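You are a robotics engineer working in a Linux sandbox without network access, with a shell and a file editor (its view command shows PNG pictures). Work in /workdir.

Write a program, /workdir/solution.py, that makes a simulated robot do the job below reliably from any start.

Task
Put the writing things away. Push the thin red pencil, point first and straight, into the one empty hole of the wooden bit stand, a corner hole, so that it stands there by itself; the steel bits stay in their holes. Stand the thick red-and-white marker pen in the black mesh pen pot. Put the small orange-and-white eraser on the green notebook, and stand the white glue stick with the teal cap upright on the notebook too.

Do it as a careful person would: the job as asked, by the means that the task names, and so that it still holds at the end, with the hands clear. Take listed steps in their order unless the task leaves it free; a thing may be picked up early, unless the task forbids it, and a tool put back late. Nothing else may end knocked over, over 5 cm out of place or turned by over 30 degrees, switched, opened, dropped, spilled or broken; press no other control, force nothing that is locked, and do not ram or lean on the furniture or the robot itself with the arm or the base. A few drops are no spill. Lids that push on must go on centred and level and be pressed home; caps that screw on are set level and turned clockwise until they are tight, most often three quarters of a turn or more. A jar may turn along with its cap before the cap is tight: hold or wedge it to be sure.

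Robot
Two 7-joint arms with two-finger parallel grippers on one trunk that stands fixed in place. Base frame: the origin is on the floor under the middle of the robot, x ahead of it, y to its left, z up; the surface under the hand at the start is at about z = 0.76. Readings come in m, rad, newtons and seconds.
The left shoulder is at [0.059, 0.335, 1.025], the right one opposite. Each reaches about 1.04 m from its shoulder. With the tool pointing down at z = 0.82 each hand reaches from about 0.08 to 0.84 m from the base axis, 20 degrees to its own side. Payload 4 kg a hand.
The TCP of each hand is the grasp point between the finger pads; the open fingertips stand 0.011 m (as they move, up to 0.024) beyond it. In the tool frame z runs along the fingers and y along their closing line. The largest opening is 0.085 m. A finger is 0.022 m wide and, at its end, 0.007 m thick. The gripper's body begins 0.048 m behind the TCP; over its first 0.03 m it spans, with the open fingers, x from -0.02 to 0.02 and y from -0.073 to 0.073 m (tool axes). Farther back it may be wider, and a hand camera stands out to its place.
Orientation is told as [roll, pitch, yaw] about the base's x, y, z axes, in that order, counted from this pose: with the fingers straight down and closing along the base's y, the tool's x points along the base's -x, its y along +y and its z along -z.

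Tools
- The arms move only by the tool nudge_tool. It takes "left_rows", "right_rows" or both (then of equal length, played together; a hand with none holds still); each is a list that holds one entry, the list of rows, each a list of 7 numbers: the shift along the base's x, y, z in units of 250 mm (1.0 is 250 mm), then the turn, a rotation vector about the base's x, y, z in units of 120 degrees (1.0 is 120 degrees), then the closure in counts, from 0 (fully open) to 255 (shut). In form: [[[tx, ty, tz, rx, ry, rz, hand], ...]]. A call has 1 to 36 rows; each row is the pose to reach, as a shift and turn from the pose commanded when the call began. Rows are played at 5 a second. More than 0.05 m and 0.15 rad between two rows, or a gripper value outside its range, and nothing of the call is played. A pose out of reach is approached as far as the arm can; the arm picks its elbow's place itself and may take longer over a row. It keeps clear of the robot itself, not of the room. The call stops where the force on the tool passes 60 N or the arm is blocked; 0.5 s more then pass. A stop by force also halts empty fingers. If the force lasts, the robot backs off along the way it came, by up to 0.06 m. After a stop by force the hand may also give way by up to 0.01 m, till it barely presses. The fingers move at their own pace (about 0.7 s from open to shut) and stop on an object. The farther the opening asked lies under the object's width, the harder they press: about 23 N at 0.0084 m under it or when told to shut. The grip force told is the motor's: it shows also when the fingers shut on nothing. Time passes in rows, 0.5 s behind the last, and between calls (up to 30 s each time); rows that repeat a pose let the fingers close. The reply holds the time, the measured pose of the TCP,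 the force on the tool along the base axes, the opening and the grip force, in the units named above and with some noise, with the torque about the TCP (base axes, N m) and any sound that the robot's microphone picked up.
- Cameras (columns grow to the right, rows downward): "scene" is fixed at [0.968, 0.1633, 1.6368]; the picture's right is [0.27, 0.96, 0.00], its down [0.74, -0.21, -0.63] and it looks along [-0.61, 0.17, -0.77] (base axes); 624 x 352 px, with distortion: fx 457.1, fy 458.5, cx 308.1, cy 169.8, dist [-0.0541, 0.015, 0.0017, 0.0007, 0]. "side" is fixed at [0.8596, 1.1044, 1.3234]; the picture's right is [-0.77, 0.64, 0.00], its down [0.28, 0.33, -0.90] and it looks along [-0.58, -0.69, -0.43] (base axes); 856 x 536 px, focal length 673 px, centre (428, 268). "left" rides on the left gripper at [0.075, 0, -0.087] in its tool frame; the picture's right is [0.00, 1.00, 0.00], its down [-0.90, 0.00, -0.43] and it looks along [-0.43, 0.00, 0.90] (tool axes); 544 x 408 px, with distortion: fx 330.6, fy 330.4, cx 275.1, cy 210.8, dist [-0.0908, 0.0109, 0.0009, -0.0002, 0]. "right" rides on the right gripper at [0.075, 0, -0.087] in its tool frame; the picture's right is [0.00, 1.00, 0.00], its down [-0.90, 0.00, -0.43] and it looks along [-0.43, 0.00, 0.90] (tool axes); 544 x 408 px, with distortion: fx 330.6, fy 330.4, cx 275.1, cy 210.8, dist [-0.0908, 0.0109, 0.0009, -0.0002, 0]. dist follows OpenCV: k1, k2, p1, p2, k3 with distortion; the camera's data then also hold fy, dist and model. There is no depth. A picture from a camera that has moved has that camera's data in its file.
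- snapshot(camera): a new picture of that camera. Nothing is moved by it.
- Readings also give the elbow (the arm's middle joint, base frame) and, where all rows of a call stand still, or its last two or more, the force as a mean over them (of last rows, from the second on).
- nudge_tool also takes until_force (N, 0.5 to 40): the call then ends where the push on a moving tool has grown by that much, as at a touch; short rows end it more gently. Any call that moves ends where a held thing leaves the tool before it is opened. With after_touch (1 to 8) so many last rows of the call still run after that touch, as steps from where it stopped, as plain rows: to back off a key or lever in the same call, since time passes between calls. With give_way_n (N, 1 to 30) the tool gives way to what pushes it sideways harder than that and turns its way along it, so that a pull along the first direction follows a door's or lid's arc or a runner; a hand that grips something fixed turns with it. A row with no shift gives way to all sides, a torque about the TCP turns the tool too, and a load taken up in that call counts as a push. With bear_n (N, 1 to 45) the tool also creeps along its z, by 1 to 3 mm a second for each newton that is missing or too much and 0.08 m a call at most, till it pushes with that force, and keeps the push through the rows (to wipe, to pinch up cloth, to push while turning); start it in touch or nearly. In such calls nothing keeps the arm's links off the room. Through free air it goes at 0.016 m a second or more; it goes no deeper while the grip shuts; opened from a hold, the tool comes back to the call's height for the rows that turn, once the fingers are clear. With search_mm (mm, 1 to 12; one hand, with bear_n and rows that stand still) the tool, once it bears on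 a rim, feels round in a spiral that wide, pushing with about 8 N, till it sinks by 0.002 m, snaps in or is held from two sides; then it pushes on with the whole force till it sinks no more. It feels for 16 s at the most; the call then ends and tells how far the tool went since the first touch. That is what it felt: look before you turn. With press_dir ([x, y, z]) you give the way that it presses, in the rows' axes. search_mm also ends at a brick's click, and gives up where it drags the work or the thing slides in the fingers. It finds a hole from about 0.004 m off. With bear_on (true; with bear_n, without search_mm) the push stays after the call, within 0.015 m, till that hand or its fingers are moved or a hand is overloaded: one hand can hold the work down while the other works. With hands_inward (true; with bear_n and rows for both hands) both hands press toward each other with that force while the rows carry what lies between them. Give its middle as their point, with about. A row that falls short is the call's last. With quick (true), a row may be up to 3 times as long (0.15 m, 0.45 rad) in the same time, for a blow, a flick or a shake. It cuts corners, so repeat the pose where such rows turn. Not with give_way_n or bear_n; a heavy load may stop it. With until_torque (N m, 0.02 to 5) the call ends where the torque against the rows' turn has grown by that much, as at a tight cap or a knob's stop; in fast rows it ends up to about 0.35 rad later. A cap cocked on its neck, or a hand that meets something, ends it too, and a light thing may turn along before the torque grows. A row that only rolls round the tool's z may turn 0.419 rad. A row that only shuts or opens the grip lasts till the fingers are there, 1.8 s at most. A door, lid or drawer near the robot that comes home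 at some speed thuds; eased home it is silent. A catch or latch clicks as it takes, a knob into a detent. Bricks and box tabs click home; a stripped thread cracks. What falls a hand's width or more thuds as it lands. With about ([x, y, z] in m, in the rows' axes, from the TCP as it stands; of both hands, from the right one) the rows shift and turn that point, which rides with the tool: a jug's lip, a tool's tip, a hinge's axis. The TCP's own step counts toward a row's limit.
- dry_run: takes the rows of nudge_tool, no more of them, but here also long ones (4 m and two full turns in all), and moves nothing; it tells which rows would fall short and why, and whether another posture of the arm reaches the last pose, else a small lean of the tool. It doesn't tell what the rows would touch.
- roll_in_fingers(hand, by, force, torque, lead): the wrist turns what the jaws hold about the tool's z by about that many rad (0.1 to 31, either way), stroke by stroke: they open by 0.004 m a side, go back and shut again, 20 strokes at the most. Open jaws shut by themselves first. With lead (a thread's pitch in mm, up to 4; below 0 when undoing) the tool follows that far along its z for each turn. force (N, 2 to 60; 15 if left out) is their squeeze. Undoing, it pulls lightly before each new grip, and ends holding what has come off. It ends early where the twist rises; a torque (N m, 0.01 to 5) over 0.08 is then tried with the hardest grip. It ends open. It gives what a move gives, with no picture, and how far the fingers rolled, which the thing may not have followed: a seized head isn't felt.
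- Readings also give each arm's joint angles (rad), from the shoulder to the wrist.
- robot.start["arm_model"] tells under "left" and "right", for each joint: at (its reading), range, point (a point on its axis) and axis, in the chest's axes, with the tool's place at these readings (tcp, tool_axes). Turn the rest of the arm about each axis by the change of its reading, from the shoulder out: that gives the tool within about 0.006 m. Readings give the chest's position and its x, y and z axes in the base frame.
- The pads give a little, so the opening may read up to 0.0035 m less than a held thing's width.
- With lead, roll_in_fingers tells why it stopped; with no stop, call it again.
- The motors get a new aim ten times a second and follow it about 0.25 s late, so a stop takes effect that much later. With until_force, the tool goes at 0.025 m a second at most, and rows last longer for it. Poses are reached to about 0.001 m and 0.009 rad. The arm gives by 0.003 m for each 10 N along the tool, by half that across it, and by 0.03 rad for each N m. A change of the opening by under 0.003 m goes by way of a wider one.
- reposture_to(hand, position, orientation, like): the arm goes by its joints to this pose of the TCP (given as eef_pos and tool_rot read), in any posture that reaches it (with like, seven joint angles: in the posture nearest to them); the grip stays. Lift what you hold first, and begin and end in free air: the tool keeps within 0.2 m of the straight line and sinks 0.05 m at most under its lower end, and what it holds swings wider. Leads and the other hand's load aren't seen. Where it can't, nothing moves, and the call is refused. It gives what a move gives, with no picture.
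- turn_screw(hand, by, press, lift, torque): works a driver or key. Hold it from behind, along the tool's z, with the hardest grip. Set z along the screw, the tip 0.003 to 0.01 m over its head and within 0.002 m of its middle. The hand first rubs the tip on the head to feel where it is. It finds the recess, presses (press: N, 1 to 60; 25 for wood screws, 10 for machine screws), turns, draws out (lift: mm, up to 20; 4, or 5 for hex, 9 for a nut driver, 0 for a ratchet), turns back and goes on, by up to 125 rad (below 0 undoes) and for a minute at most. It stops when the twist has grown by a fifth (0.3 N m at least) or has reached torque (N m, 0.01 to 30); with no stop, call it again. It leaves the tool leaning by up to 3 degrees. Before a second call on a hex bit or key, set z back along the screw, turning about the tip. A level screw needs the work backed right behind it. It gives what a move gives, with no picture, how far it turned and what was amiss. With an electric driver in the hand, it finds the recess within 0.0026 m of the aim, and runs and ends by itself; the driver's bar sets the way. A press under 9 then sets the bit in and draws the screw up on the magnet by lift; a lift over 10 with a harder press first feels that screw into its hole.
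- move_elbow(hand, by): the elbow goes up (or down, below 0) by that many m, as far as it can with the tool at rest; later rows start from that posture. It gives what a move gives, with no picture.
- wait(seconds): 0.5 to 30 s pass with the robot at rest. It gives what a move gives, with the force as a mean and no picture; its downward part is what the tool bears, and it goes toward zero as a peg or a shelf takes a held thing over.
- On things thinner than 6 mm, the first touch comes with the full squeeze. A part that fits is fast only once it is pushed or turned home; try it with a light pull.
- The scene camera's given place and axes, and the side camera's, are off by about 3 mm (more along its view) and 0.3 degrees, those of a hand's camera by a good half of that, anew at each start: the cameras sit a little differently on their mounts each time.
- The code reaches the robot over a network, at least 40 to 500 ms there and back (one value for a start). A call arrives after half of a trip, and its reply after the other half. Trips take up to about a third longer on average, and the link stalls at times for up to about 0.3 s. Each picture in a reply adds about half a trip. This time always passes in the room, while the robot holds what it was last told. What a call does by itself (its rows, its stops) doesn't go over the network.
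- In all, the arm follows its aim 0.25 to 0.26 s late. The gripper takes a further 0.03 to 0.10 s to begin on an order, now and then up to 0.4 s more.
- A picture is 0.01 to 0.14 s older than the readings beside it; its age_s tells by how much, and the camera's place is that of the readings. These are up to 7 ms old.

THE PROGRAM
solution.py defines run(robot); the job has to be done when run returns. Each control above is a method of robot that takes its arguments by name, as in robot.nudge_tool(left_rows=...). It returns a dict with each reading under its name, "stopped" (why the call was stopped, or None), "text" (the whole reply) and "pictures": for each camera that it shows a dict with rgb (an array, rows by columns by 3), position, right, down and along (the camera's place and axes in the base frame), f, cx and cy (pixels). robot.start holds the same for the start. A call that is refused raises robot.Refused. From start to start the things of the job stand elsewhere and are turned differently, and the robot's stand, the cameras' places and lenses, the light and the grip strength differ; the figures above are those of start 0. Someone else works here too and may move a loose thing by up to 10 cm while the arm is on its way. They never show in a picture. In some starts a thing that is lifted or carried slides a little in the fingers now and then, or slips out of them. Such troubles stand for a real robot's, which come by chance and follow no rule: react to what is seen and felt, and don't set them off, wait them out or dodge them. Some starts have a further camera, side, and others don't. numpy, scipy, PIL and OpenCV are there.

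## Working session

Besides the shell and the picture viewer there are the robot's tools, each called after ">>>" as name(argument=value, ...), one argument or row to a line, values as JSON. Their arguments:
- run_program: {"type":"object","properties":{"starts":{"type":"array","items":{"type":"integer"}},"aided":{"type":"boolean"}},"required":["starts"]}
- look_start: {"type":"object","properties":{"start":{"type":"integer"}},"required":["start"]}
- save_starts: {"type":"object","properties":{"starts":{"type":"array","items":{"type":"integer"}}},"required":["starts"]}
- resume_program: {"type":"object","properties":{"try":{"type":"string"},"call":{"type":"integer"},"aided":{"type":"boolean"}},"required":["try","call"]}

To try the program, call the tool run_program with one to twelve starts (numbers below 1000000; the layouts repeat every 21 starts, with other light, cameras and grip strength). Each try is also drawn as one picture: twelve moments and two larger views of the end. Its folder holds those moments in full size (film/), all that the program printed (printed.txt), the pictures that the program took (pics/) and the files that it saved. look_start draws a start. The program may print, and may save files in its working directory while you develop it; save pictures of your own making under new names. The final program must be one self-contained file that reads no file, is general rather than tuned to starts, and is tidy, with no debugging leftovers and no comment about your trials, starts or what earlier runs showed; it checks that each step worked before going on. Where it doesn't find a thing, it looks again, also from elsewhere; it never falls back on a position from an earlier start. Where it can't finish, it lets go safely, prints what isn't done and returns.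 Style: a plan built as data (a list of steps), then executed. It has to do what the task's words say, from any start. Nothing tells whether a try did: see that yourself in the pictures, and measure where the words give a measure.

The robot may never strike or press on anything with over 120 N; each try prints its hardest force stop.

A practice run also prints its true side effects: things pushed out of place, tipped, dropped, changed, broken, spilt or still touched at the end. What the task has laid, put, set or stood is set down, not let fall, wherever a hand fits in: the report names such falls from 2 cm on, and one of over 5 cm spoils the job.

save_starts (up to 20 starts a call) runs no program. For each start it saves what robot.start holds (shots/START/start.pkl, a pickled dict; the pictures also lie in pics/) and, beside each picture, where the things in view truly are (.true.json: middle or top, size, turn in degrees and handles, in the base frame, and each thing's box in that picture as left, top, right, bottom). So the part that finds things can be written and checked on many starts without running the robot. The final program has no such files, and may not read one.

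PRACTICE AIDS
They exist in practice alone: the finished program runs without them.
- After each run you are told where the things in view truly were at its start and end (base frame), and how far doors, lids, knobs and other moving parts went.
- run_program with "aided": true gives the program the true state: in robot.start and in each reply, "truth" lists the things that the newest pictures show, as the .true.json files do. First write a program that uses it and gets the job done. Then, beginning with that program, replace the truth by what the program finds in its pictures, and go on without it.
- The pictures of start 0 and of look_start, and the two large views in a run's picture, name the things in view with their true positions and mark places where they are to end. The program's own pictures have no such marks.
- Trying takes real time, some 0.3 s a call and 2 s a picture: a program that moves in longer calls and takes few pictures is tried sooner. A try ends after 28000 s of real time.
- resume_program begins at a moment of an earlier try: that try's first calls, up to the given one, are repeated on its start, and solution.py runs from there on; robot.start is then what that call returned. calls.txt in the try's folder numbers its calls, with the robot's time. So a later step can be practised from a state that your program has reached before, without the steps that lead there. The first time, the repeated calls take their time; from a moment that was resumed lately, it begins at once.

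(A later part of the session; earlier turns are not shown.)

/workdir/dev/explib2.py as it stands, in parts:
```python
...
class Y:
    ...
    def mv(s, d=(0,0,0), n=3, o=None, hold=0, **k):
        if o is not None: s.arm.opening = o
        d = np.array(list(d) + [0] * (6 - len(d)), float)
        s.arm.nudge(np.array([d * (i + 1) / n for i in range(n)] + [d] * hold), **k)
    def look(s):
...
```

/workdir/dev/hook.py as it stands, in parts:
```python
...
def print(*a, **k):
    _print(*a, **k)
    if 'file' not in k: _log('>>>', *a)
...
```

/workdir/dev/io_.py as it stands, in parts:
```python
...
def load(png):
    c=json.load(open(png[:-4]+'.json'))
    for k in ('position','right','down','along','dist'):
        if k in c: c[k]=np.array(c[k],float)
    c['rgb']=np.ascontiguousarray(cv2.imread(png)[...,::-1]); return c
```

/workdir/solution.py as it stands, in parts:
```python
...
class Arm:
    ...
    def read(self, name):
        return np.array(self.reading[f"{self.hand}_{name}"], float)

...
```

```bash
cd /workdir && cat src/60_take.py src/70_put.py src/80_plan.py
```

```text
# ---------------------------------------------------------------- picking up

PLAYS = ((0.026, 0.0), (0.014, 4.0))    # how much wider than a thing the fingers open, and the dislike of that
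RELEASE = 0.02                          # the same when they let go
THIN = 0.01                             # thinner things are pinched with the fingertips on the table
REAR_IN_SIGHT = 0.041                   # how far behind the pinch the camera sees a held pencil


@dataclass
class Grip:
    pose: np.ndarray
    load: Load
    dislike: float
    opening: float = MAX_OPENING
    hand: str = ""


def grip_on(thing, pose, down, width, dislike):
    axes = axes_of(pose)
    return Grip(pose, Load(thing.name, (thing.centre - pose[:3]) @ axes, thing.axis @ axes, down @ axes, width), dislike)


def low_pinch(point, support, yaw, tilt, width):
    """The pose in which the pads pinch over `point` with their lowest corner just above the support."""
    tip = fingertip(width)
    pose = pose_with([-PAD_HALF_WIDTH * min(tilt / 0.7, 1.0), 0.0, tip], point, yaw, tilt)
    pose[2] = support + 0.001 + tip * np.cos(tilt) + PAD_HALF_WIDTH * np.sin(tilt)
    return pose


def in_hole(thing):
    return thing.name == "pencil" and thing.upright


def grips_on(thing, step):
    """All the ways to take a thing. A rod that lies is taken with the fingers slanting toward
    the end that is to go down; slanting as much the other way then stands it up."""
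    length, width, _ = thing.kind.size
    if in_hole(thing):
        pinch = thing.centre + (length / 2 - step.holds[0][0]) * thing.axis
        poses = [pose_with([-0.007, 0, 0.02], pinch, yaw, slant - np.arctan2(-thing.axis[2], level(yaw) @ thing.axis))
                 for yaw in thing.yaw + YAWS for slant in (0.61, 0.785, 0.96)]
        return [grip_on(thing, pose, thing.axis, width, 0.0) for pose in poses if abs(thing.axis @ axes_of(pose)[:, 1]) < 0.06]
    if thing.upright:
        pinch = thing.centre + (step.holds[0][0] - length / 2) * UP
        return [grip_on(thing, pose_with([0, 0, 0.008], pinch, yaw, tilt), -UP, width, 3 * tilt)
                for yaw, tilt in grid(YAWS, (0.0, 0.35, 0.7, 0.95))]
    if not step.ends:
        return [grip_on(thing, low_pinch(thing.centre, thing.foot, thing.yaw + quarter * np.pi / 2, tilt, span),
                        -UP, span, 3 * tilt + 60 * span)
                for quarter, span in enumerate((width, length, width, length)) for tilt in (0.0, 0.3, 0.6, 0.85)]
    grips = []
    for end, (reach, tilt, dislike) in itertools.product(step.ends, step.holds):
        down = end * thing.axis
        pinch = thing.centre + (length / 2 - reach) * down
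        pose = low_pinch(pinch, thing.foot, np.arctan2(down[1], down[0]), tilt, width)
        grips.append(grip_on(thing, pose, down, width, dislike))
    return grips


def puts_for(desk, step, hand, load):
    """All the poses in which a hand could put its load away, and their costs."""
    spots = step.spots(desk, step)
    yaws = np.tile(YAWS, len(spots))
    feet, dislike = np.repeat(spots[:, :3], len(YAWS), 0), np.repeat(spots[:, 3], len(YAWS))
    poses = pose_with(load.foot, feet, yaws, load.tilt)
    shoulder, posts = desk.arms[hand].shoulder, desk.posts(step.thing, step.target)
    balls = np.vstack([hand_balls(min(load.width + RELEASE, MAX_OPENING)), load.balls()])
    costs = np.max([pose_cost(shoulder, stage, balls, posts)
                    for stage in (poses, moved(poses, *step.hover), moved(poses, back=0.08))], axis=0)
    if step.target == "stand":
        costs += 5 * ramp(level(yaws) @ outward(desk), -0.2, -0.7)
    return poses, costs + dislike


def best_grip(desk, step, thing):
    """The hand and grip that make taking a thing and putting it away easiest, and their cost."""
    grips = [replace(grip, opening=min(grip.load.width + play, MAX_OPENING), dislike=grip.dislike + dislike)
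             for grip in grips_on(thing, step) for play, dislike in PLAYS]
    poses = np.array([grip.pose for grip in grips])
    posts = desk.posts(thing.name, *(["notebook"] if thing.foot > TABLE + 0.005 else []))
    choices = []
    for hand in [desk.taken_with.hand] if in_hole(thing) else HANDS:
        arm, puts = desk.arms[hand], {}
        for grip, effort in zip(grips, desk.effort(hand, poses)):
            key = (round(grip.load.tilt, 2), round(grip.load.foot[2], 3), grip.load.width)
            if key not in puts:
                put_poses, put_costs = puts_for(desk, step, hand, grip.load)
                best = np.argsort(put_costs)[:80]
                puts[key] = put_poses[best], put_costs[best]
            put_poses, put_costs = puts[key]
            stages = np.array([grip.pose, moved(grip.pose, up=0.06)])
            cost = (grip.dislike + pose_cost(arm.shoulder, stages, hand_balls(grip.opening), posts).max()
                    + np.min(put_costs + duration(wound(arm.shoulder, put_poses, grip.pose) - grip.pose)))
            choices.append((cost + min(effort, RULED_OUT / 2), replace(grip, hand=hand), cost))
    return min(choices, key=lambda choice: choice[0])[1:]


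def line_up(desk, step):
    """Brings open fingers right above a thing, following it if it is moved, and gives the grip."""
    settled = False
    for _ in range(10):
        thing = desk.locate(step.thing)
        grip, cost = best_grip(desk, step, thing)
        if cost > RULED_OUT and step.thing in desk.sure:
            raise Setback(f"no grip on the {step.thing} serves")
        arm = desk.use(grip.hand)
        arm.opening = grip.opening
        above = moved(grip.pose, up=thing.top + 0.037 - grip.pose[2])
        if settled and arm.is_at(above, 0.008, 0.1):
            return grip
        try:
            if settled:
                desk.go(arm, above, then=lambda choice: [grip.pose])
            else:
                tilts = np.array([-0.2, 0.0, 0.2, 0.45, 0.7, 0.9])
                poses = looking_at(thing.centre, grip.pose[3], tilts, 0.25 + thing.height / 2)
                desk.go(arm, poses, desk.pose_costs(arm, poses) + 2 * np.abs(tilts - grip.pose[4]),
                        then=lambda choice: [above, grip.pose] if cost < RULED_OUT else [])
        except Setback:
            desk.failed.append((arm.hand, grip.pose))
            raise
        seen = desk.look_again(step.thing, others=not settled)
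        settled = bool(seen) and apart(thing.centre, desk.things[step.thing].centre) < (0.015 if settled else 0.05)
    raise Setback(f"the {step.thing} doesn't stay where it was seen")


class PencilWatch:
    """Follows how the pencil slides and swings between the pads, by comparing the ends of its
    paint with a picture taken while it still lay level on the table."""

    def __init__(self, arm):
        self.arm, self.first = arm, arm.load
        self.along = self.measure(arm.view())[0]

    def measure(self, view):
        return paint_ends(view, self.arm.in_room(self.first.centre), self.arm.axes @ self.first.axis)

    def update(self, view):
        centre, axis = self.first.centre, self.first.axis
        along, beside = self.measure(view)
        across = unit(np.cross(axis, CAMERA - centre))
        toward = np.cross(across, axis)
        pinch = ([-PAD_HALF_WIDTH, 0.0, fingertip(self.first.width)] - centre) @ axis
        levers = (along - (CAMERA - centre) @ axis) * (along - pinch) / ((CAMERA - centre) @ toward)
        swing = np.diff(along - self.along)[0] / np.diff(levers)[0]
        if min(self.along[0], along[0]) < pinch - REAR_IN_SIGHT or abs(swing) > 0.2:
            swing = 0.0
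        sway = np.diff(beside)[0] / np.diff(along)[0]
        reach = along[1] - levers[1] * swing - pinch
        front = centre + (pinch + reach) * axis + reach * swing * toward + beside[1] * across
        axis = unit(axis + swing * toward + sway * across)
        self.arm.load = replace(self.first, centre=front - PAINT_END * axis, axis=axis, down=axis)


def take(desk, step):
    """Picks a thing up and lifts it a little."""
    grip = line_up(desk, step)
    arm, thing = desk.arm, desk.things[step.thing]
    desk.failed.append((arm.hand, grip.pose))
    if grip.load.width < THIN and not thing.upright:
        arm.lower(moved(grip.pose, up=-0.006), step=0.003)
    else:
        arm.lower(moved(grip.pose, up=0.001), step=0.005)
    if arm.position[2] > grip.pose[2] + 0.004:
        raise Setback(f"the fingers met something on their way down to the {step.thing}")
    arm.set_fingers(SHUT)
    width = float(arm.read("width"))
    desk.forget(step.thing)
    if not 0.45 * min(thing.kind.size) < width < grip.load.width + 0.005:
        arm.set_fingers(grip.opening)
        raise Setback(f"the fingers missed the {step.thing}")
    desk.failed.pop()
    to_tool = arm.axes.T @ tool_frame(arm.pose[3], grip.pose[4])
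    arm.load = Load(thing.name, arm.in_tool(thing.centre) * [1, 0, 1],
                    to_tool @ grip.load.axis, to_tool @ grip.load.down, width)
    if in_hole(thing):
        arm.follow(moved(arm.pose, up=0.04))
        put_back(desk)
        return take(desk, step)
    desk.taken_with = replace(grip, pose=arm.pose)
    if thing.name == "pencil":
        desk.watch = None
        desk.watch = PencilWatch(arm)
    arm.follow(moved(arm.pose, up=0.04))


# ---------------------------------------------------------------- putting away

HOLE_CONTRAST = 0.35
LEAN = np.radians(1.6)      # of the pencil onto the hole's rim; with twice as much its point would skid


def find_empty_hole(desk):
    """Looks closely at the stand's four corner holes, from further sides while in doubt."""
    votes = np.zeros(len(CORNER_HOLES))
    for _ in range(4):
        stand = desk.locate("stand")
        desk.look_at(stand.centre, 0.24, tilts=(0.2, 0.45))
        view = desk.look_again("stand")
        desk.failed.append((desk.arm.hand, desk.arm.pose))
        if view:
            desk.believe(fit_holes(view, desk.things["stand"]))
            corners = desk.things["stand"].point(CORNER_HOLES)
            if view.shows(corners) > 0.99:
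                votes += emptiness(view, corners)
            if np.diff(np.sort(votes))[-1] > 0.1:
                desk.hole = CORNER_HOLES[np.argmax(votes)]
                desk.failed.clear()
                return
    raise Setback("no corner hole looks empty")


def outward(desk):
    """The level direction from the empty hole to its corner of the stand."""
    return desk.things["stand"].frame @ unit(np.sign(desk.hole) * [1, 1, 0])


def hole_spots(desk, step):
    return np.array([[*desk.things["stand"].point(desk.hole - HOLE_DEPTH * UP), 0.0]])


def pot_spots(desk, step):
    return np.array([[*desk.things["pot"].centre[:2], TABLE + POT_FLOOR, 0.0]])


def notebook_spots(desk, step):
    """Places well inside the cover. The first thing goes off the middle, to leave room for the second."""
    notebook = desk.things["notebook"]
    local = grid((-0.05, -0.025, 0.0, 0.025, 0.05), (-0.03, 0.0, 0.03), (notebook.height / 2,))
    points = notebook.point(local)
    others = [thing for thing in desk.things.values()
              if thing.name not in ("notebook", step.thing) and notebook.inset(thing.centre) > 0]
    free = np.abs(local[:, 0]) > 0.04
    if others:
        free = np.array([min(apart(point, other.centre) for other in others) > 0.065 for point in points])
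    return np.column_stack([points, 30 * np.linalg.norm(local[:, :2], axis=1) + 30 * ~free])


def see_target(desk, step):
    return desk.look_again(step.target, others=False)


def see_hole(desk, step):
    """Places the stand anew by its empty hole, or forgets it if that isn't about where it should be."""
    view, stand = desk.arm.view(), desk.things["stand"]
    hole, contrast = centre_hole(view, stand.point(desk.hole))
    if contrast < HOLE_CONTRAST or emptiness(view, hole[None])[0] < 0.3:
        desk.forget("stand")
        return None
    desk.believe(replace(stand, centre=stand.centre + hole - stand.point(desk.hole)))
    return view


def bring(desk, step, see):
    """Carries the load to just over its target, following that if it is moved.
    Gives the pose in which to put it and the last picture."""
    arm, view = desk.arm, None
    for _ in range(6):
        prepare(desk, step)
        poses, costs = puts_for(desk, step, arm.hand, arm.load)
        if costs.min() > RULED_OUT:
            raise Setback(f"the {arm.hand} hand can't get at the {step.target}")
        hovers = moved(poses, *step.hover)
        choice = np.argmin(costs + desk.effort(arm.hand, hovers))
        if view and arm.is_at(hovers[choice], 0.02, 0.15):
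            return poses[choice], view
        desk.go(arm, hovers, costs, then=lambda choice: [moved(poses[choice], up=step.hover[0]), poses[choice]])
        view = see(desk, step)
    raise Setback(f"the {step.target} doesn't stay where it was seen")


def let_go(desk):
    """Opens the fingers and draws them back; the thing is taken to be where they left it."""
    arm = desk.arm
    load, arm.load = arm.load, None
    desk.believe(Thing(load.name, arm.in_room(load.centre), arm.axes @ load.axis))
    arm.set_fingers(min(load.width + RELEASE, MAX_OPENING))
    arm.follow(moved(arm.pose, back=0.05), moved(arm.pose, back=0.08, up=0.03))


def put_back(desk):
    """Sets the load down again where and as it lay."""
    arm, first = desk.arm, desk.taken_with
    name = arm.load.name
    pose = pose_of(first.pose[:3], first.pose[3], first.pose[4] + arm.load.tilt - first.load.tilt)
    desk.go(arm, moved(pose, up=0.04))
    arm.lower(moved(pose, up=-0.015), step=0.003)
    let_go(desk)
    desk.sure.discard(name)


def set_down(desk, step):
    """Lowers the load onto its target until it touches, and lets go there."""
    pose, _ = bring(desk, step, see_target)
    arm = desk.arm
    desk.go(arm, moved(pose, up=step.hover[0]))
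    if not arm.lower(moved(pose, up=-0.025), step=0.004):
        raise Setback(f"the {step.thing} met nothing where the {step.target} should be")
    if arm.position[2] > pose[2] + 0.035:
        desk.forget(step.target)
        raise Setback(f"the {step.thing} met something on its way down")
    let_go(desk)


def pencil_lean(desk):
    """Looks at the held pencil and gives its lean as a level vector."""
    arm = desk.arm
    desk.watch.update(arm.view())
    return -(arm.axes @ arm.load.down) * [1, 1, 0]


def prop_up(desk):
    """The hole is too wide to hold the pencil upright, unless its point lies against the wall and
    it leans a little onto the rim there. So the pencil is tilted toward one pad and drawn that
    way until the give of the pads keeps it pressed to the wall."""
    arm = desk.arm
    floor, sideways = arm.position[2], arm.axes[:, 1] * [1, 1, 0]
    arm.edge(0.002 * UP)
    lean = pencil_lean(desk)
    sideways *= np.copysign(1.0, lean @ sideways)
    start = 0.6 * LEAN * sideways
    for _ in range(5):
        if np.linalg.norm(start - lean) > 0.15 * LEAN:
            arm.edge(np.zeros(3), np.cross(UP, start - lean), about=arm.in_room(arm.load.foot))
        arm.edge(0.0038 * sideways + (floor + 0.001 - arm.position[2]) * UP)
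        lean = pencil_lean(desk)
        miss = LEAN * sideways - lean
        if abs(miss @ sideways) < 0.4 * LEAN and np.linalg.norm(np.cross(miss, sideways)) < 0.25 * LEAN:
            break
        start = lean + 0.8 * miss
    arm.set_fingers(arm.load.width + 0.005)


def probe(desk, aim, yaw, depth):
    """Lowers the pencil over a point until it meets something. Gives where its point then
    seems to be, and the picture."""
    arm = desk.arm
    pose = pose_with(arm.load.foot, aim, yaw, arm.load.tilt)
    height = max(arm.position[2] - pose[2], 0.005)
    arm.follow(moved(arm.pose, up=pose[2] + height - arm.position[2]), moved(pose, up=height))
    touched = arm.lower(moved(pose, up=-depth), step=0.002 if height < 0.01 else 0.003)
    view = arm.view()
    desk.watch.update(view)
    tip = arm.in_room(arm.load.foot)
    if not touched or tip[2] > aim[2] + 0.009:
        desk.forget("stand")
        raise Setback("the pencil doesn't meet the stand where it should")
    return tip, view


def push_in(desk, step):
    """Rests the pencil's point on the wood beside the hole, where one picture shows exactly how
    far apart the two are, then pushes it home and sets it plumb."""
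    pose, view = bring(desk, step, see_hole)
    desk.watch.update(view)
    stand, sideways = desk.things["stand"], axes_of(pose)[:, 1]
    hole = stand.point(desk.hole)
    tip, view = probe(desk, hole + np.copysign(0.0105, sideways @ outward(desk)) * sideways, pose[3], 0.012)
    seen, contrast = centre_hole(view, hole)
    aim = tip + seen - view.on_plane(view.project(tip), hole[2])[0]
    for offset in np.vstack([[0, 0, 0], circle(0.002, 5)]) if contrast > HOLE_CONTRAST else ():
        tip, _ = probe(desk, aim + offset, pose[3], HOLE_DEPTH + 0.005)
        if tip[2] < aim[2] - 0.7 * HOLE_DEPTH:
            prop_up(desk)
            desk.pencil_floor = desk.arm.in_room(desk.arm.load.foot)
            let_go(desk)
            return
    desk.forget("stand")
    raise Setback("the pencil doesn't find the hole")


def pencil_stands(desk, view):
    fit = find_in_hole(view, desk.pencil_floor)
    return fit if fit.score > 0.66 and fit.slope < 0.12 else None


def marker_stands(desk, view):
    pot = desk.things["pot"]
    fit = find_in_pot(view, pot)
    return replace(fit, centre=np.append(pot.centre[:2], fit.centre[2]), axis=UP) if fit.score > 0.5 else None


def on_notebook(name, upright):
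    def check(desk, view):
        fit = desk.sight(view, name, desk.things[name].centre)
        good = fit and fit.score > 0.7 and fit.upright == upright and desk.things["notebook"].inset(fit.centre) > 0.02
        return fit if good else None
    return check


# ---------------------------------------------------------------- the plan

@dataclass(frozen=True)
class Step:
    words: str
    thing: str
    target: str
    spots: object           # gives the places (x, y, z, dislike) for the thing's foot
    put: object
    check: object           # gives the thing if a picture shows it put away
    hover: tuple            # up, back, aside and across from the end pose: there the target is looked at again
    ends: tuple = ()        # the ends (along its x) that may go down; none if it is laid flat
    holds: tuple = ()       # ways to grip it: distance from that end, the fingers' slant, dislike


PLAN = [
    Step("push the pencil into the empty hole of the bit stand", "pencil", "stand",
         hole_spots, push_in, pencil_stands, hover=(0.037, 0.0, 0.05, 0.018), ends=(1,),
         holds=((0.12, 0.785, 0), (0.138, 0.785, 3), (0.12, 0.61, 6), (0.09, 0.785, 25), (0.09, 0.61, 30))),
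    Step("stand the marker in the pen pot", "marker", "pot",
         pot_spots, set_down, marker_stands, hover=(0.12, 0.0, 0.1), ends=(-1, 1),
         holds=((0.118, 0.785, 0), (0.118, 0.61, 3), (0.116, 0.45, 7))),
    Step("put the eraser on the notebook", "eraser", "notebook",
         notebook_spots, set_down, on_notebook("eraser", False), hover=(0.03, 0.19)),
    Step("stand the glue stick on the notebook", "glue", "notebook",
         notebook_spots, set_down, on_notebook("glue", True), hover=(0.03, 0.17), ends=(-1,),
         holds=((0.066, 0.785, 0), (0.075, 0.61, 5))),
]
TRIES = 6


def prepare(desk, step):
    """Makes sure that a step's target is known."""
    desk.locate(step.target)
    if step.target == "stand" and desk.hole is None:
        find_empty_hole(desk)


def confirm(desk, step):
    """Tells whether a step's result is there to be seen, looking from a second place if need be."""
    for first in (True, False):
        if step.thing not in desk.things:
            return False
        if not first:
            desk.look_at(desk.things[step.thing].centre, 0.33, tilts=(0.7, 0.9))
        fit = step.check(desk, desk.arm.view())
        if fit:
            desk.believe(fit)
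            desk.put_away.add(step.thing)
            return True
    desk.forget(step.thing)
    return False


def recover(desk, step, setback, give_up):
    """Gets the hand clear after a setback; to give up, it also sets its load down."""
    arm = desk.arm
    if isinstance(setback, Slipped):
        desk.last_seen[step.thing] = np.append(arm.position[:2], TABLE)
    try:
        if arm and arm.position[2] < TABLE + 0.25:
            arm.follow(moved(arm.pose, up=0.06))
        if arm and arm.load and give_up:
            put_back(desk)
    except Setback as second:
        print(f"  and {second}")


def carry_out(desk, step):
    for attempt in range(TRIES):
        try:
            if not (desk.arm and desk.arm.load):
                prepare(desk, step)
                desk.locate("pot", sure=True)
                take(desk, step)
            step.put(desk, step)
            if confirm(desk, step):
                return True
            print(f"  the {step.thing} isn't where it belongs")
        except Setback as setback:
            print(f"  {setback}")
            recover(desk, step, setback, give_up=attempt % 2 == 1)
    return False


def run(robot):
    desk = Desk(robot)
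    for step in PLAN:
        desk.failed.clear()
        if not carry_out(desk, step):
            print(f"NOT DONE: {step.words}")
    with suppress(Setback):
        desk.park(desk.arm)
```

```bash
cd /workdir && ls dev runs | head -120; grep -l "bear_n" dev/* 2>/dev/null; grep -h "bear_n\|until_force" dev/exp* 2>/dev/null | head -30; python3 - <<'E'
import json,glob
for f in sorted(glob.glob('shots/0/pics/*.true.json'))[:2]:
    d=json.load(open(f))
    items = d if isinstance(d,list) else d.get('things',d)
    for t in (items if isinstance(items,list) else items.items()):
        s=json.dumps(t)
        if 'pencil' in s or 'stand' in s or 'hole' in s: print(s[:900])
    print()
E
```

```text
dev:
70_put_X.py
build.sh
colstat.py
ed.py
evalh.py
evalp.py
evalv.py
evalw.py
exp.py
expA.py
expB.py
expbase.py
explib.py
explib2.py
feas.py
hook.py
hook_pencil.py
io_.py
kin0.py
last.sh
lv.py
mkexp.sh
mkexp2.sh
mont.py
offline.py
probe_base.py
prop.py
ptruth.py
src_v1
summ.py

runs:
003_start0
004_start0
005_start0
006_start0
007_start0
007_start5
008_start0
011_start0
011_start10
011_start14
011_start2
012_start0
013_start0
014_start0
015_start0
015_start1
015_start14
015_start3
016_start0
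016_start1
016_start14
016_start27
016_start3
016_start30
017_start27
018_start0
018_start1
018_start14
018_start27
018_start30
018_start33
019_start27
020_start27
021_start27
022_start27
023_start27
024_start27
025_start0
025_start1
025_start10
025_start14
025_start2
025_start27
025_start3
025_start30
025_start33
025_start5
026_start27
027_start27
028_start10
028_start3
028_start33
029_start10
029_start3
029_start33
029_start5
        x.mv((0, 0.0015, -0.005), n=5, until_force=1.5); s += f" seat {x.look()} f{a.read('force')[2]}"
        return self.nudge(self.changes(way), until_force=TOUCH)
{"name": "pencil", "centre": [0.32, 0.35, 0.764], "size": [0.172, 0.008, 0.008], "yaw": -90.0, "tilt": 0, "foot_top_z": [0.76, 0.768], "box": [86, 78, 217, 88]}
{"name": "stand hole for the size eight star bit", "top": [0.407, 0.428, 0.77], "size": [0.008, 0.008], "yaw": -90.0}
{"name": "bit stand", "centre": [0.42, 0.38, 0.769], "size": [0.128, 0.056, 0.019], "yaw": -90.0, "tilt": 0, "foot_top_z": [0.76, 0.779], "box": [130, 135, 229, 179]}

{"name": "pencil", "centre": [0.32, 0.35, 0.764], "size": [0.172, 0.008, 0.008], "yaw": -90.0, "tilt": 0, "foot_top_z": [0.76, 0.768], "box": [469, 75, 561, 87]}
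{"name": "stand hole for the size eight star bit", "top": [0.407, 0.428, 0.77], "size": [0.008, 0.008], "yaw": -90.0}
{"name": "bit stand", "centre": [0.42, 0.38, 0.769], "size": [0.128, 0.056, 0.019], "yaw": -90.0, "tilt": 0, "foot_top_z": [0.76, 0.779], "box": [485, 135, 565, 180]}
```

```bash
cd /workdir && cat dev/hook.py dev/hook_pencil.py dev/mkexp2.sh dev/explib2.py; cat dev/build.sh; grep -l "bear_n" runs/*/calls.txt | head
```

```text
# ======== DEV HOOK ========
import time as _time, traceback as _tb, pickle as _pk
_LIMIT = 190
class _Abort(Exception): pass
_LOG = open("log.txt", "w")
_T = {}
_N = {'pencil':'pencil','marker pen':'marker','glue stick':'glue','eraser':'eraser','notebook':'notebook','bit stand':'stand','pen pot':'pot'}
def _log(*a):
    print(*a, file=_LOG); _LOG.flush()
def _f(v, k=3): return '[' + ' '.join(f'{x:.{k}f}' for x in np.ravel(v)) + ']'
class _Proxy:
    def __init__(s, r):
        s._r = r; s.start = r.start; s.Refused = r.Refused; s.n = 0; s.t = 0; s.last = {}; s.desk = None; s.truth(r.start, True)
    def truth(s, reply, quiet=False):
        for t in reply.get('truth', []):
            if 'hole' in t['name']: _T['hole'] = t
            n = _N.get(t['name'])
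            if n:
                o = _T.get(n); _T[n] = t
                if o and (np.linalg.norm(np.array(o['centre']) - t['centre']) > 0.0025):
                    _log(f"      TRUTH {n} {_f(o['centre'])} -> {_f(t['centre'])} yaw {o['yaw']}->{t['yaw']} tilt {t.get('tilt')} z {t.get('foot_top_z')}")
    def __getattr__(s, name):
        def call(**kw):
            s.n += 1
            try: r = getattr(s._r, name)(**kw)
            except s.Refused as e:
                _log(f'#{s.n} {name} REFUSED {e}'); s.n -= 1; raise
            if name == 'snapshot':
                _log(f"#{s.n} snap {kw['camera']}"); s.truth(r)
                p = dict(r['pictures'][kw['camera']]); p['rgb'] = cv2.imencode('.png', np.asarray(p['rgb'], np.uint8))[1]
                _pk.dump(dict(picture=p, camera=kw['camera'], truth=dict(_T), reading=s.last.get(kw['camera']), load=s.desk and s.desk.arm and s.desk.arm.load and vars(s.desk.arm.load)), open(f'v{s.n:03d}.pkl', 'wb'))
            elif name == 'dry_run':
                if 'fall short' in r['text']: _log(f"#{s.n} dry {r['text'][:330]!r}")
            else:
                h = kw.get('hand') or ('left' if 'left_rows' in kw else 'right'); rows = kw.get(h + '_rows', [[]])[0]
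                s.last[h] = {k: v for k, v in r.items() if k.startswith(h)}
                if r['time_s'] > _LIMIT: raise _Abort()
                R = Rotation.from_euler('xyz', r[h + '_tool_rot']).as_matrix() @ TOOL_AT_REST
                _log(f"#{s.n} t{r['time_s']} {name[:5]} {h[0]} n{len(rows)}{' uf' if 'until_force' in kw else ''} p{_f(r[h+'_eef_pos'],4)} y{np.degrees(np.arctan2(R[0,1],-R[1,1])):.0f} t{np.degrees(np.arctan2(R[2,0],-R[2,2])):.0f} w{r[h+'_width']} f{_f(r[h+'_force'],1)} q{_f(r[h+'_joint angles'][2:],1)}"
                     + (f" STOP {r['stopped'][:110]}" if r['stopped'] else '') + ''.join(f' {k}={r[k]}' for k in r if 'sound' in k or 'hear' in k))
            return r
        return call
def _err(t):
    n = t.name
    if n not in _T: return ''
    d = t.centre - _T[n]['centre']; y = np.degrees(t.yaw) - _T[n]['yaw'] + (90 if n == 'notebook' else 0)
    y = (y + 90) % 180 - 90 if n in ('notebook', 'stand') else (y + 180) % 360 - 180
    return f"err {_f(d*1e3,0)}" + ('' if t.upright else f' {y:.1f}')
_believe = Desk.believe
def _b(s, t):
    _log(f"    see {t.name} {t.score:.2f} {_f(t.centre[:2])}{' up' if t.upright else ''} {_err(t)}"); _believe(s, t)
Desk.believe = _b
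def _wrap(name, show):
    f = globals()[name]
    def g(*a, **k):
        t0 = _time.process_time(); r = f(*a, **k); _log(f'    {name} {show(r, *a)} cpu {_time.process_time()-t0:.1f}'); return r
    globals()[name] = g
_wrap('best_grip', lambda r, *a: f'{r[0].hand} {_f(r[0].pose,2)} w{r[0].load.width} cost {r[1]:.1f}')
_wrap('best_route', lambda r, *a: f'to {_f(a[1],2)} cost {r[1]:.1f}')
_wrap('emptiness', lambda r, v, h: f"{_f(r,2)} true {np.argmin([apart(p,_T['hole']['top']) for p in h]) if 'hole' in _T else ''}")
_wrap('centre_hole', lambda r, v, h: f"{r[1]:.2f} shift {_f((r[0]-h)[:2]*1e3,1)} err {_f((r[0]-_T['hole']['top'])[:2]*1e3,1) if 'hole' in _T else ''}")
#, lambda r, v, t, ax: f"{_f(r,4)} shift {_f((r-t)*1e3,1)} true {_T.get('pencil',{}).get('centre')} {_T.get('pencil',{}).get('tilt')} {_T.get('pencil',{}).get('foot_top_z')}")
_wrap('find_in_hole', lambda r, *a: f'{r.score:.2f} lean {_f(-r.axis[:2],3)} {_err(r)}')
_wrap('find_in_pot', lambda r, *a: f'{r.score:.2f} {_f(r.axis,2)} {_err(r)}')
_look = Desk.look_again
def _la(s, name, *a, **k):
    old = s.things[name].centre; sight = s.sight; got = []
    def spy(view, n, near=None):
        f = sight(view, n, near)
        if n == name: got.append((f, view))
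        return f
    s.sight = spy
    try: r = _look(s, name, *a, **k)
    finally: del s.sight
    if not r:
        f, v = got[0]; _log(f'    LOST {name}', f and f'{f.score:.2f} shows {v.shows(outline_of(f)):.2f} {_err(f)}')
    return r
Desk.look_again = _la
_init = Desk.__init__
def _i(s, robot):
    robot.desk = s; s.arm = None; _init(s, robot)
Desk.__init__ = _i
_wrap('paint_ends', lambda r, *a: f'{_f(np.array(r)*1e3,2)}')
_upd = PencilWatch.update
def _u(s, view):
    _upd(s, view); a = s.arm; d = -(a.axes @ a.load.down); t = _T.get('pencil'); h = _T.get('hole')
    _log(f"    WATCH lean {_f(np.degrees(d[:2]),2)} tip {_f(a.in_room(a.load.foot),4)} centre {_f(a.in_room(a.load.centre),4)} true {t and (t['centre'], t['yaw'], t.get('foot_top_z'))} hole {h and h['top']}")
PencilWatch.update = _u
_print = print
def print(*a, **k):
    _print(*a, **k)
    if 'file' not in k: _log('>>>', *a)
_run = run
def run(robot):
    try: _run(_Proxy(robot))
    except _Abort: print('ABORT')
    except Exception:
        _log(_tb.format_exc()); raise

# ---- repeated releases in place
_su = prop_up; _res = []; _rng = np.random.default_rng(1)
def _d(): return (np.array(_T['pencil']['centre']) - _T['hole']['top']) * 1e3
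def _true(arm, lat):
    near = level(arm.pose[3]); d = wrap(np.radians(_T['pencil']['yaw'] + 180) - arm.pose[3])
    return abs(lat) * np.cos(d) / max(abs(np.sin(d)), 0.1)
def _lean(desk):
    l = np.degrees(_pl(desk)); near = level(desk.arm.pose[3]); return l @ near, l @ np.cross(UP, near)
_pl = pencil_lean
def pencil_lean(desk):
    l = _pl(desk); _res.append(np.degrees(l)); return l
def prop_up(desk):
    arm = desk.arm; floor = arm.position[2]; w = arm.load.width; out = []
    for k in range(9):
        near = level(arm.pose[3]); side = np.cross(UP, near)
        _res.clear(); _su(desk); l = _res[-1]; s = f"n{len(_res)-1} {l@side:.1f}/{l@near:.1f}[{_true(arm, l@side):.1f}]z{(arm.position[2]-floor)*1e3:.1f}"
        try:
            arm.set_fingers(w + 0.016); arm.nudge(np.zeros((8, 6))); lat = _lean(desk)[1]
        except Setback: lat = 9
        fell = np.linalg.norm(_d()[:2]) > 9; inp = _true(arm, lat)
        s += f">{lat:.1f}[{inp:.1f}]" + (f" FELL({_d()@near:.0f},{_d()@side:.0f})" if fell else " PAD" if abs(lat - l @ side) > 2.6 else "")
        out.append(s)
        if fell: break
        arm.set_fingers(SHUT); lat = _lean(desk)[1]; inp = _true(arm, lat) + _rng.normal() * 0.15
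        up = unit(UP + np.radians(lat * side + inp * near)); d = -up @ arm.axes
        tip = np.array(_T['hole']['top']); tip[2] = arm.in_room(arm.load.foot)[2]
        arm.load = Load('pencil', arm.in_tool(tip + 0.086 * up) * [1, 0, 1], d * [1, 0, 1], d * [1, 0, 1], w); desk.watch = PencilWatch(arm); desk.watch.update(arm.view())
        arm.edge(0.002 * UP); arm.edge(-np.sign(lat) * 0.002 * side, np.cross(UP, -np.radians(1.15 * lat * side)), about=arm.in_room(arm.load.foot))
        arm.lower(moved(arm.pose, up=-0.005), step=0.002); floor = arm.position[2]
    print(' | '.join(out)); raise _Abort()
del PLAN[1:]
TRIES = 3; _LIMIT = 260
#!/bin/bash
cd /workdir; cat src/00_head.py src/10_things.py src/20_vision.py src/26_stand.py src/28_hand.py src/30_model.py src/40_arm.py src/60_take.py dev/explib2.py dev/$1.py > solution.py

# ==== experiment helpers (resume 016_start27 call 27)
class Y:
    def __init__(s, robot):
        s.r = robot; a = s.arm = Arm.__new__(Arm); a.robot, a.hand, a.reading, a.opening, a.load = robot, 'left', robot.start, 0.0, None
        s.w = float(a.read('width')); down = unit(np.array([0.0, -np.radians(0.42), -1]))
        tip = np.array([0.457, 0.478, 0.770]); d = down @ a.axes
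        a.load = Load('pencil', a.in_tool(tip - 0.086 * down), d, d, s.w)
        s.watch = PencilWatch(a); s.hole = tip
    def mv(s, d=(0,0,0), n=3, o=None, hold=0, **k):
        if o is not None: s.arm.opening = o
        d = np.array(list(d) + [0] * (6 - len(d)), float)
        s.arm.nudge(np.array([d * (i + 1) / n for i in range(n)] + [d] * hold), **k)
    def look(s):
        r = s.r.snapshot(camera='left'); T = {t['name']: t for t in r['truth']}; p = T.get('pencil')
        for n, t in T.items():
            if 'hole' in n: s.hole = np.array(t['top'])
        s.off = (np.array(p['centre']) - s.hole)[:2] * 1e3 if p else np.array([99, 99])
        s.fell = np.linalg.norm(s.off) > 8; s.dir = (p['yaw']) % 360 - 180 if p else 0
        try: s.watch.update(s.arm.view(r['pictures']['left']))
        except Setback: pass
        s.lean = np.degrees(-(s.arm.axes @ s.arm.load.down)[:2]); s.tip = (s.arm.in_room(s.arm.load.foot) - s.hole) * 1e3
        return f"({s.lean[0]:.2f},{s.lean[1]:.2f})"
    def free(s): return f"lat{s.lean[0]:.2f} off({s.off[0]:.0f},{s.off[1]:.0f}) d{s.dir:.0f}"
    def aim(s, lean, tol=0.28):
        for i in range(3):
            d = np.radians(np.array(lean) - s.lean)
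            if np.linalg.norm(d) < np.radians(tol): break
            s.arm.edge(np.zeros(3), np.array([-d[1], d[0], 0]), s.arm.in_room(s.arm.load.foot)); s.look()
    def reref(s):
        a = s.arm; tip = s.hole + [0, 0.001, 0]; up = unit(np.array([np.radians(s.lean[0]), (s.off[1] - 1.0) / 86, 1])); d = -up @ a.axes
        a.load = Load('pencil', a.in_tool(tip + 0.086 * up) * [1, 0, 1], d, d, s.w); s.watch = PencilWatch(a); s.look()
#!/bin/bash
cd /workdir; cat src/*.py > solution.py
[ "$1" = dev ] && cat dev/hook.py >> solution.py
python3 -c "import ast;ast.parse(open('solution.py').read())" && wc -l solution.py
```

```bash
cd /workdir && cat dev/expB.py && sed -n 20,32p runs/016_start27/calls.txt | cut -c1-220 && grep -h "f\[" runs/0*/log.txt | grep -i "STOP" | awk '{for(i=1;i<=NF;i++) if($i ~ /^f\[/) print $(i+2)}' | tr -d ']' | sort -n | tail -5
```

```text
def run(robot):
    x = Y(robot); x.look(); a = x.arm
    for k in range(9):
        if k: x.mv(n=1, o=0.0); x.look(); x.reref()
        x.mv((0, -0.0015 * (k > 0), 0.002)); x.look()
        x.aim((0.0, -1.2), 0.5); s = f"k{k} air {x.look()}"
        x.mv((0, 0.004, 0), n=4); s += f" drag {x.look()}"
        x.mv((0, 0.0015, -0.005), n=5, until_force=1.5); s += f" seat {x.look()} f{a.read('force')[2]}"
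        x.mv(n=1, o=x.w + 0.0002); s += f" light {x.look()} g{a.read('finger_force')} f{a.read('force')[2]} "
        for i in range(7):
            e = np.array([0, 1.1]) - x.lean
            if e[1] < 0.25 and abs(e[0]) < 0.35: break
            d = np.radians(e * [0.8, 0.7]) * 0.12; x.mv((d[0], max(d[1], 0), -0.0002), n=3, hold=1); s += x.look()
        s += f" d{x.dir:.0f} f{a.read('force')[2]}"
        x.mv(n=1, o=x.w + 0.005); x.look(); s += f" open {x.free()}"
        if not x.fell:
            x.mv(n=1, o=x.w + 0.013, hold=3); x.look(); s += f" wide {x.free()}"
        print(s, "FELL" if x.fell else "")
        if x.fell: return
20 34.0 s snapshot
21 35.5 s nudge_tool
22 38.6 s nudge_tool
23 38.7 s snapshot
24 40.2 s nudge_tool
25 42.9 s nudge_tool
26 43.0 s snapshot
27 44.5 s nudge_tool
28 44.5 s snapshot
29 45.8 s nudge_tool
30 47.4 s nudge_tool
31 47.5 s snapshot
32 48.0 s dry_run
1.9
2.0
2.0
2.2
2.5
```

```bash
cd /workdir && cat > dev/expC.py <<'E'
def run(robot):
    x = Y(robot); x.look(); a = x.arm
    def tr():
        r = robot.snapshot(camera='left'); T = {t['name']: t for t in r['truth']}; p = T.get('pencil')
        return p and (p['centre'], p['foot_top_z'], p['yaw'], p['tilt'])
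    print('start', a.position, a.read('force'), tr())
    for f in (6, 12, 20, 30, 40):
        x.mv((0, 0, -0.02), n=20, until_force=float(max(f - a.read('force')[2], 1)))
        print(f, np.round(a.position, 4), a.read('force'), a.read('width'), x.look(), tr(), a.reading['stopped'], {k: v for k, v in a.reading.items() if 'sound' in k})
    print(a.reading['text'])
    for k in range(4):
        x.mv((0, 0, 0.004), n=4, hold=2); print('up', np.round(a.position, 4), a.read('force'), tr())
E
dev/mkexp2.sh expC; python3 -c "import ast;ast.parse(open('/workdir/solution.py').read())"
```

```text
(no output)
```

>>> resume_program(
  try="016_start27",
  call=27,
  aided=true,
)

```text
start 27: the program ran to its end; ended at 69 s after 26 calls; force stops 0; side effects: pencil is still touched; picture: runs/030_start27/film.png
truly, at the start (base frame, m): pencil middle [0.37, 0.4, 0.764], turned -90.0 degrees; stand hole for the size eight star bit top [0.457, 0.478, 0.77], turned -90.0 degrees; marker pen middle [0.37, 0.6, 0.769], turned -90.0 degrees; pen pot middle [0.483, 0.148, 0.809], turned 71.0 degrees; eraser middle [0.519, 0.877, 0.766], turned 43.0 degrees; notebook middle [0.654, 0.596, 0.766], turned -86.0 degrees; glue stick middle [0.438, 0.255, 0.808], turned 176.0 degrees; size fifteen star bit middle [0.457, 0.43, 0.783], turned 0.0 degrees; size ten star bit middle [0.457, 0.454, 0.783], turned 0.0 degrees; size twenty star bit middle [0.457, 0.406, 0.783], turned 0.0 degrees; three millimetre hex bit middle [0.483, 0.43, 0.783], turned 0.0 degrees; small cross bit middle [0.457, 0.382, 0.783], turned 0.0 degrees; two and a half millimetre hex bit middle [0.483, 0.454, 0.783], turned 0.0 degrees; four millimetre hex bit middle [0.483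, 0.406, 0.783], turned 0.0 degrees; two millimetre hex bit middle [0.483, 0.478, 0.783], turned 0.0 degrees; narrow flat bit middle [0.483, 0.382, 0.783], turned 0.0 degrees
truly, at the end (base frame, m): pencil middle [0.457, 0.478, 0.856], turned 90.0 degrees; stand hole for the size eight star bit top [0.457, 0.479, 0.77], turned -90.0 degrees; marker pen middle [0.37, 0.6, 0.769], turned -90.0 degrees; pen pot middle [0.483, 0.148, 0.809], turned 71.0 degrees; eraser middle [0.519, 0.877, 0.766], turned 43.0 degrees; notebook middle [0.654, 0.596, 0.766], turned -86.0 degrees; glue stick middle [0.438, 0.255, 0.808], turned 176.0 degrees; two millimetre hex bit middle [0.483, 0.478, 0.783], turned 6.0 degrees; size ten star bit middle [0.457, 0.454, 0.783], turned 6.0 degrees; two and a half millimetre hex bit middle [0.483, 0.454, 0.783], turned 6.0 degrees; size fifteen star bit middle [0.457, 0.43, 0.783], turned 6.0 degrees; three millimetre hex bit middle [0.483, 0.43, 0.783], turned 6.0 degrees; bit stand middle [0.47, 0.431, 0.769], turned -90.0 degrees; size twenty star bit middle [0.457, 0.406, 0.783], turned 6.0 degrees; four millimetre hex bit middle [0.483, 0.406, 0.783], turned 6.0 degrees; small cross bit middle [0.457, 0.382, 0.783], turned 6.0 degrees
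start [0.4568 0.4994 0.8986] [ 0.1 -0.1  0.3] ([0.457, 0.478, 0.856], [0.77, 0.942], -80.0, 90)
6 [0.4568 0.4995 0.8986] [ 0.  -0.1  0.1] 0.0066 (0.01,0.47) ([0.457, 0.478, 0.856], [0.77, 0.942], -82.0, 90) stopped in row 5 (left hand): the force on the tool changed by as much as was asked; the commanded pose now lies on the row's line, as far along as the tool got {}
12 [0.4578 0.5003 0.8986] [-0.2 -1.2  0.8] 0.0066 (0.28,0.26) ([0.458, 0.479, 0.856], [0.77, 0.942], -111.0, 91) stopped in row 7 (left hand): the force on the tool changed by as much as was asked; the commanded pose now lies on the row's line, as far along as the tool got {}
20 [0.4571 0.4994 0.8985] [-0.5 -0.6  2.3] 0.0066 (-0.01,-0.37) ([0.457, 0.478, 0.856], [0.77, 0.942], -75.0, 90) stopped in row 12 (left hand): the force on the tool changed by as much as was asked; the commanded pose now lies on the row's line, as far along as the tool got {}
30 [0.4579 0.4997 0.8982] [-0.6 -0.7  2. ] 0.0066 (0.22,-0.59) ([0.458, 0.479, 0.856], [0.77, 0.942], 139.0, 90) stopped in row 16 (left hand): the force on the tool changed by as much as was asked; the commanded pose now lies on the row's line, as far along as the tool got {}
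40 [0.4598 0.4987 0.8934] [-0.1  0.5 33.1] 0.0066 (0.98,-1.10) ([0.459, 0.478, 0.856], [0.769, 0.942], 144.0, 90) None {}
time_s: 61.0
left_eef_pos: [0.4598, 0.4987, 0.8934]
left_tool_rot: [0.009, -0.818, -1.576]
left_force: [-0.1, 0.5, 33.1]
left_torque: [-0.67, 0.12, -0.01]
left_width: 0.0066
left_finger_force: 41.9
left_joint angles: [-1.049, 0.922, -0.504, 1.382, -0.248, 1.428, -0.848]
left_elbow: [0.2168, 0.6211, 1.2806]
right_eef_pos: [0.2278, -0.7797, 1.0548]
right_tool_rot: [0.003, 0.0, -2.353]
right_force: [-0.6, 0.5, -0.2]
right_torque: [-0.02, 0.02, 0.03]
right_width: 0.0854
right_finger_force: 0.0
right_joint angles: [-0.59, 0.562, 1.107, 1.335, -0.499, 1.536, 2.435]
right_elbow: [0.2444, -0.4636, 1.3758]
left joints allow a turn about the tool's z of: [5.061, -2.618]
chest position: [-0.0006, -0.0005, 1.0249]
chest axes: [[1.0, 0.0, 0.0005], [0.0, 1.0, 0.0005], [-0.0005, -0.0005, 1.0]]
up [0.4582 0.4982 0.8936] [-0.3 -0.2 25.7] ([0.458, 0.478, 0.856], [0.77, 0.942], 102.0, 89)
up [0.4581 0.4985 0.8936] [-0.2 -1.2 18. ] ([0.458, 0.478, 0.856], [0.77, 0.942], 101.0, 89)
up [0.4583 0.4981 0.8938] [-0.2 -1.   8.9] ([0.458, 0.478, 0.856], [0.77, 0.942], 104.0, 89)
up [0.4572 0.499  0.8944] [ 0.5 -0.7  0.1] ([0.457, 0.478, 0.856], [0.77, 0.942], 90.0, 89)
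```

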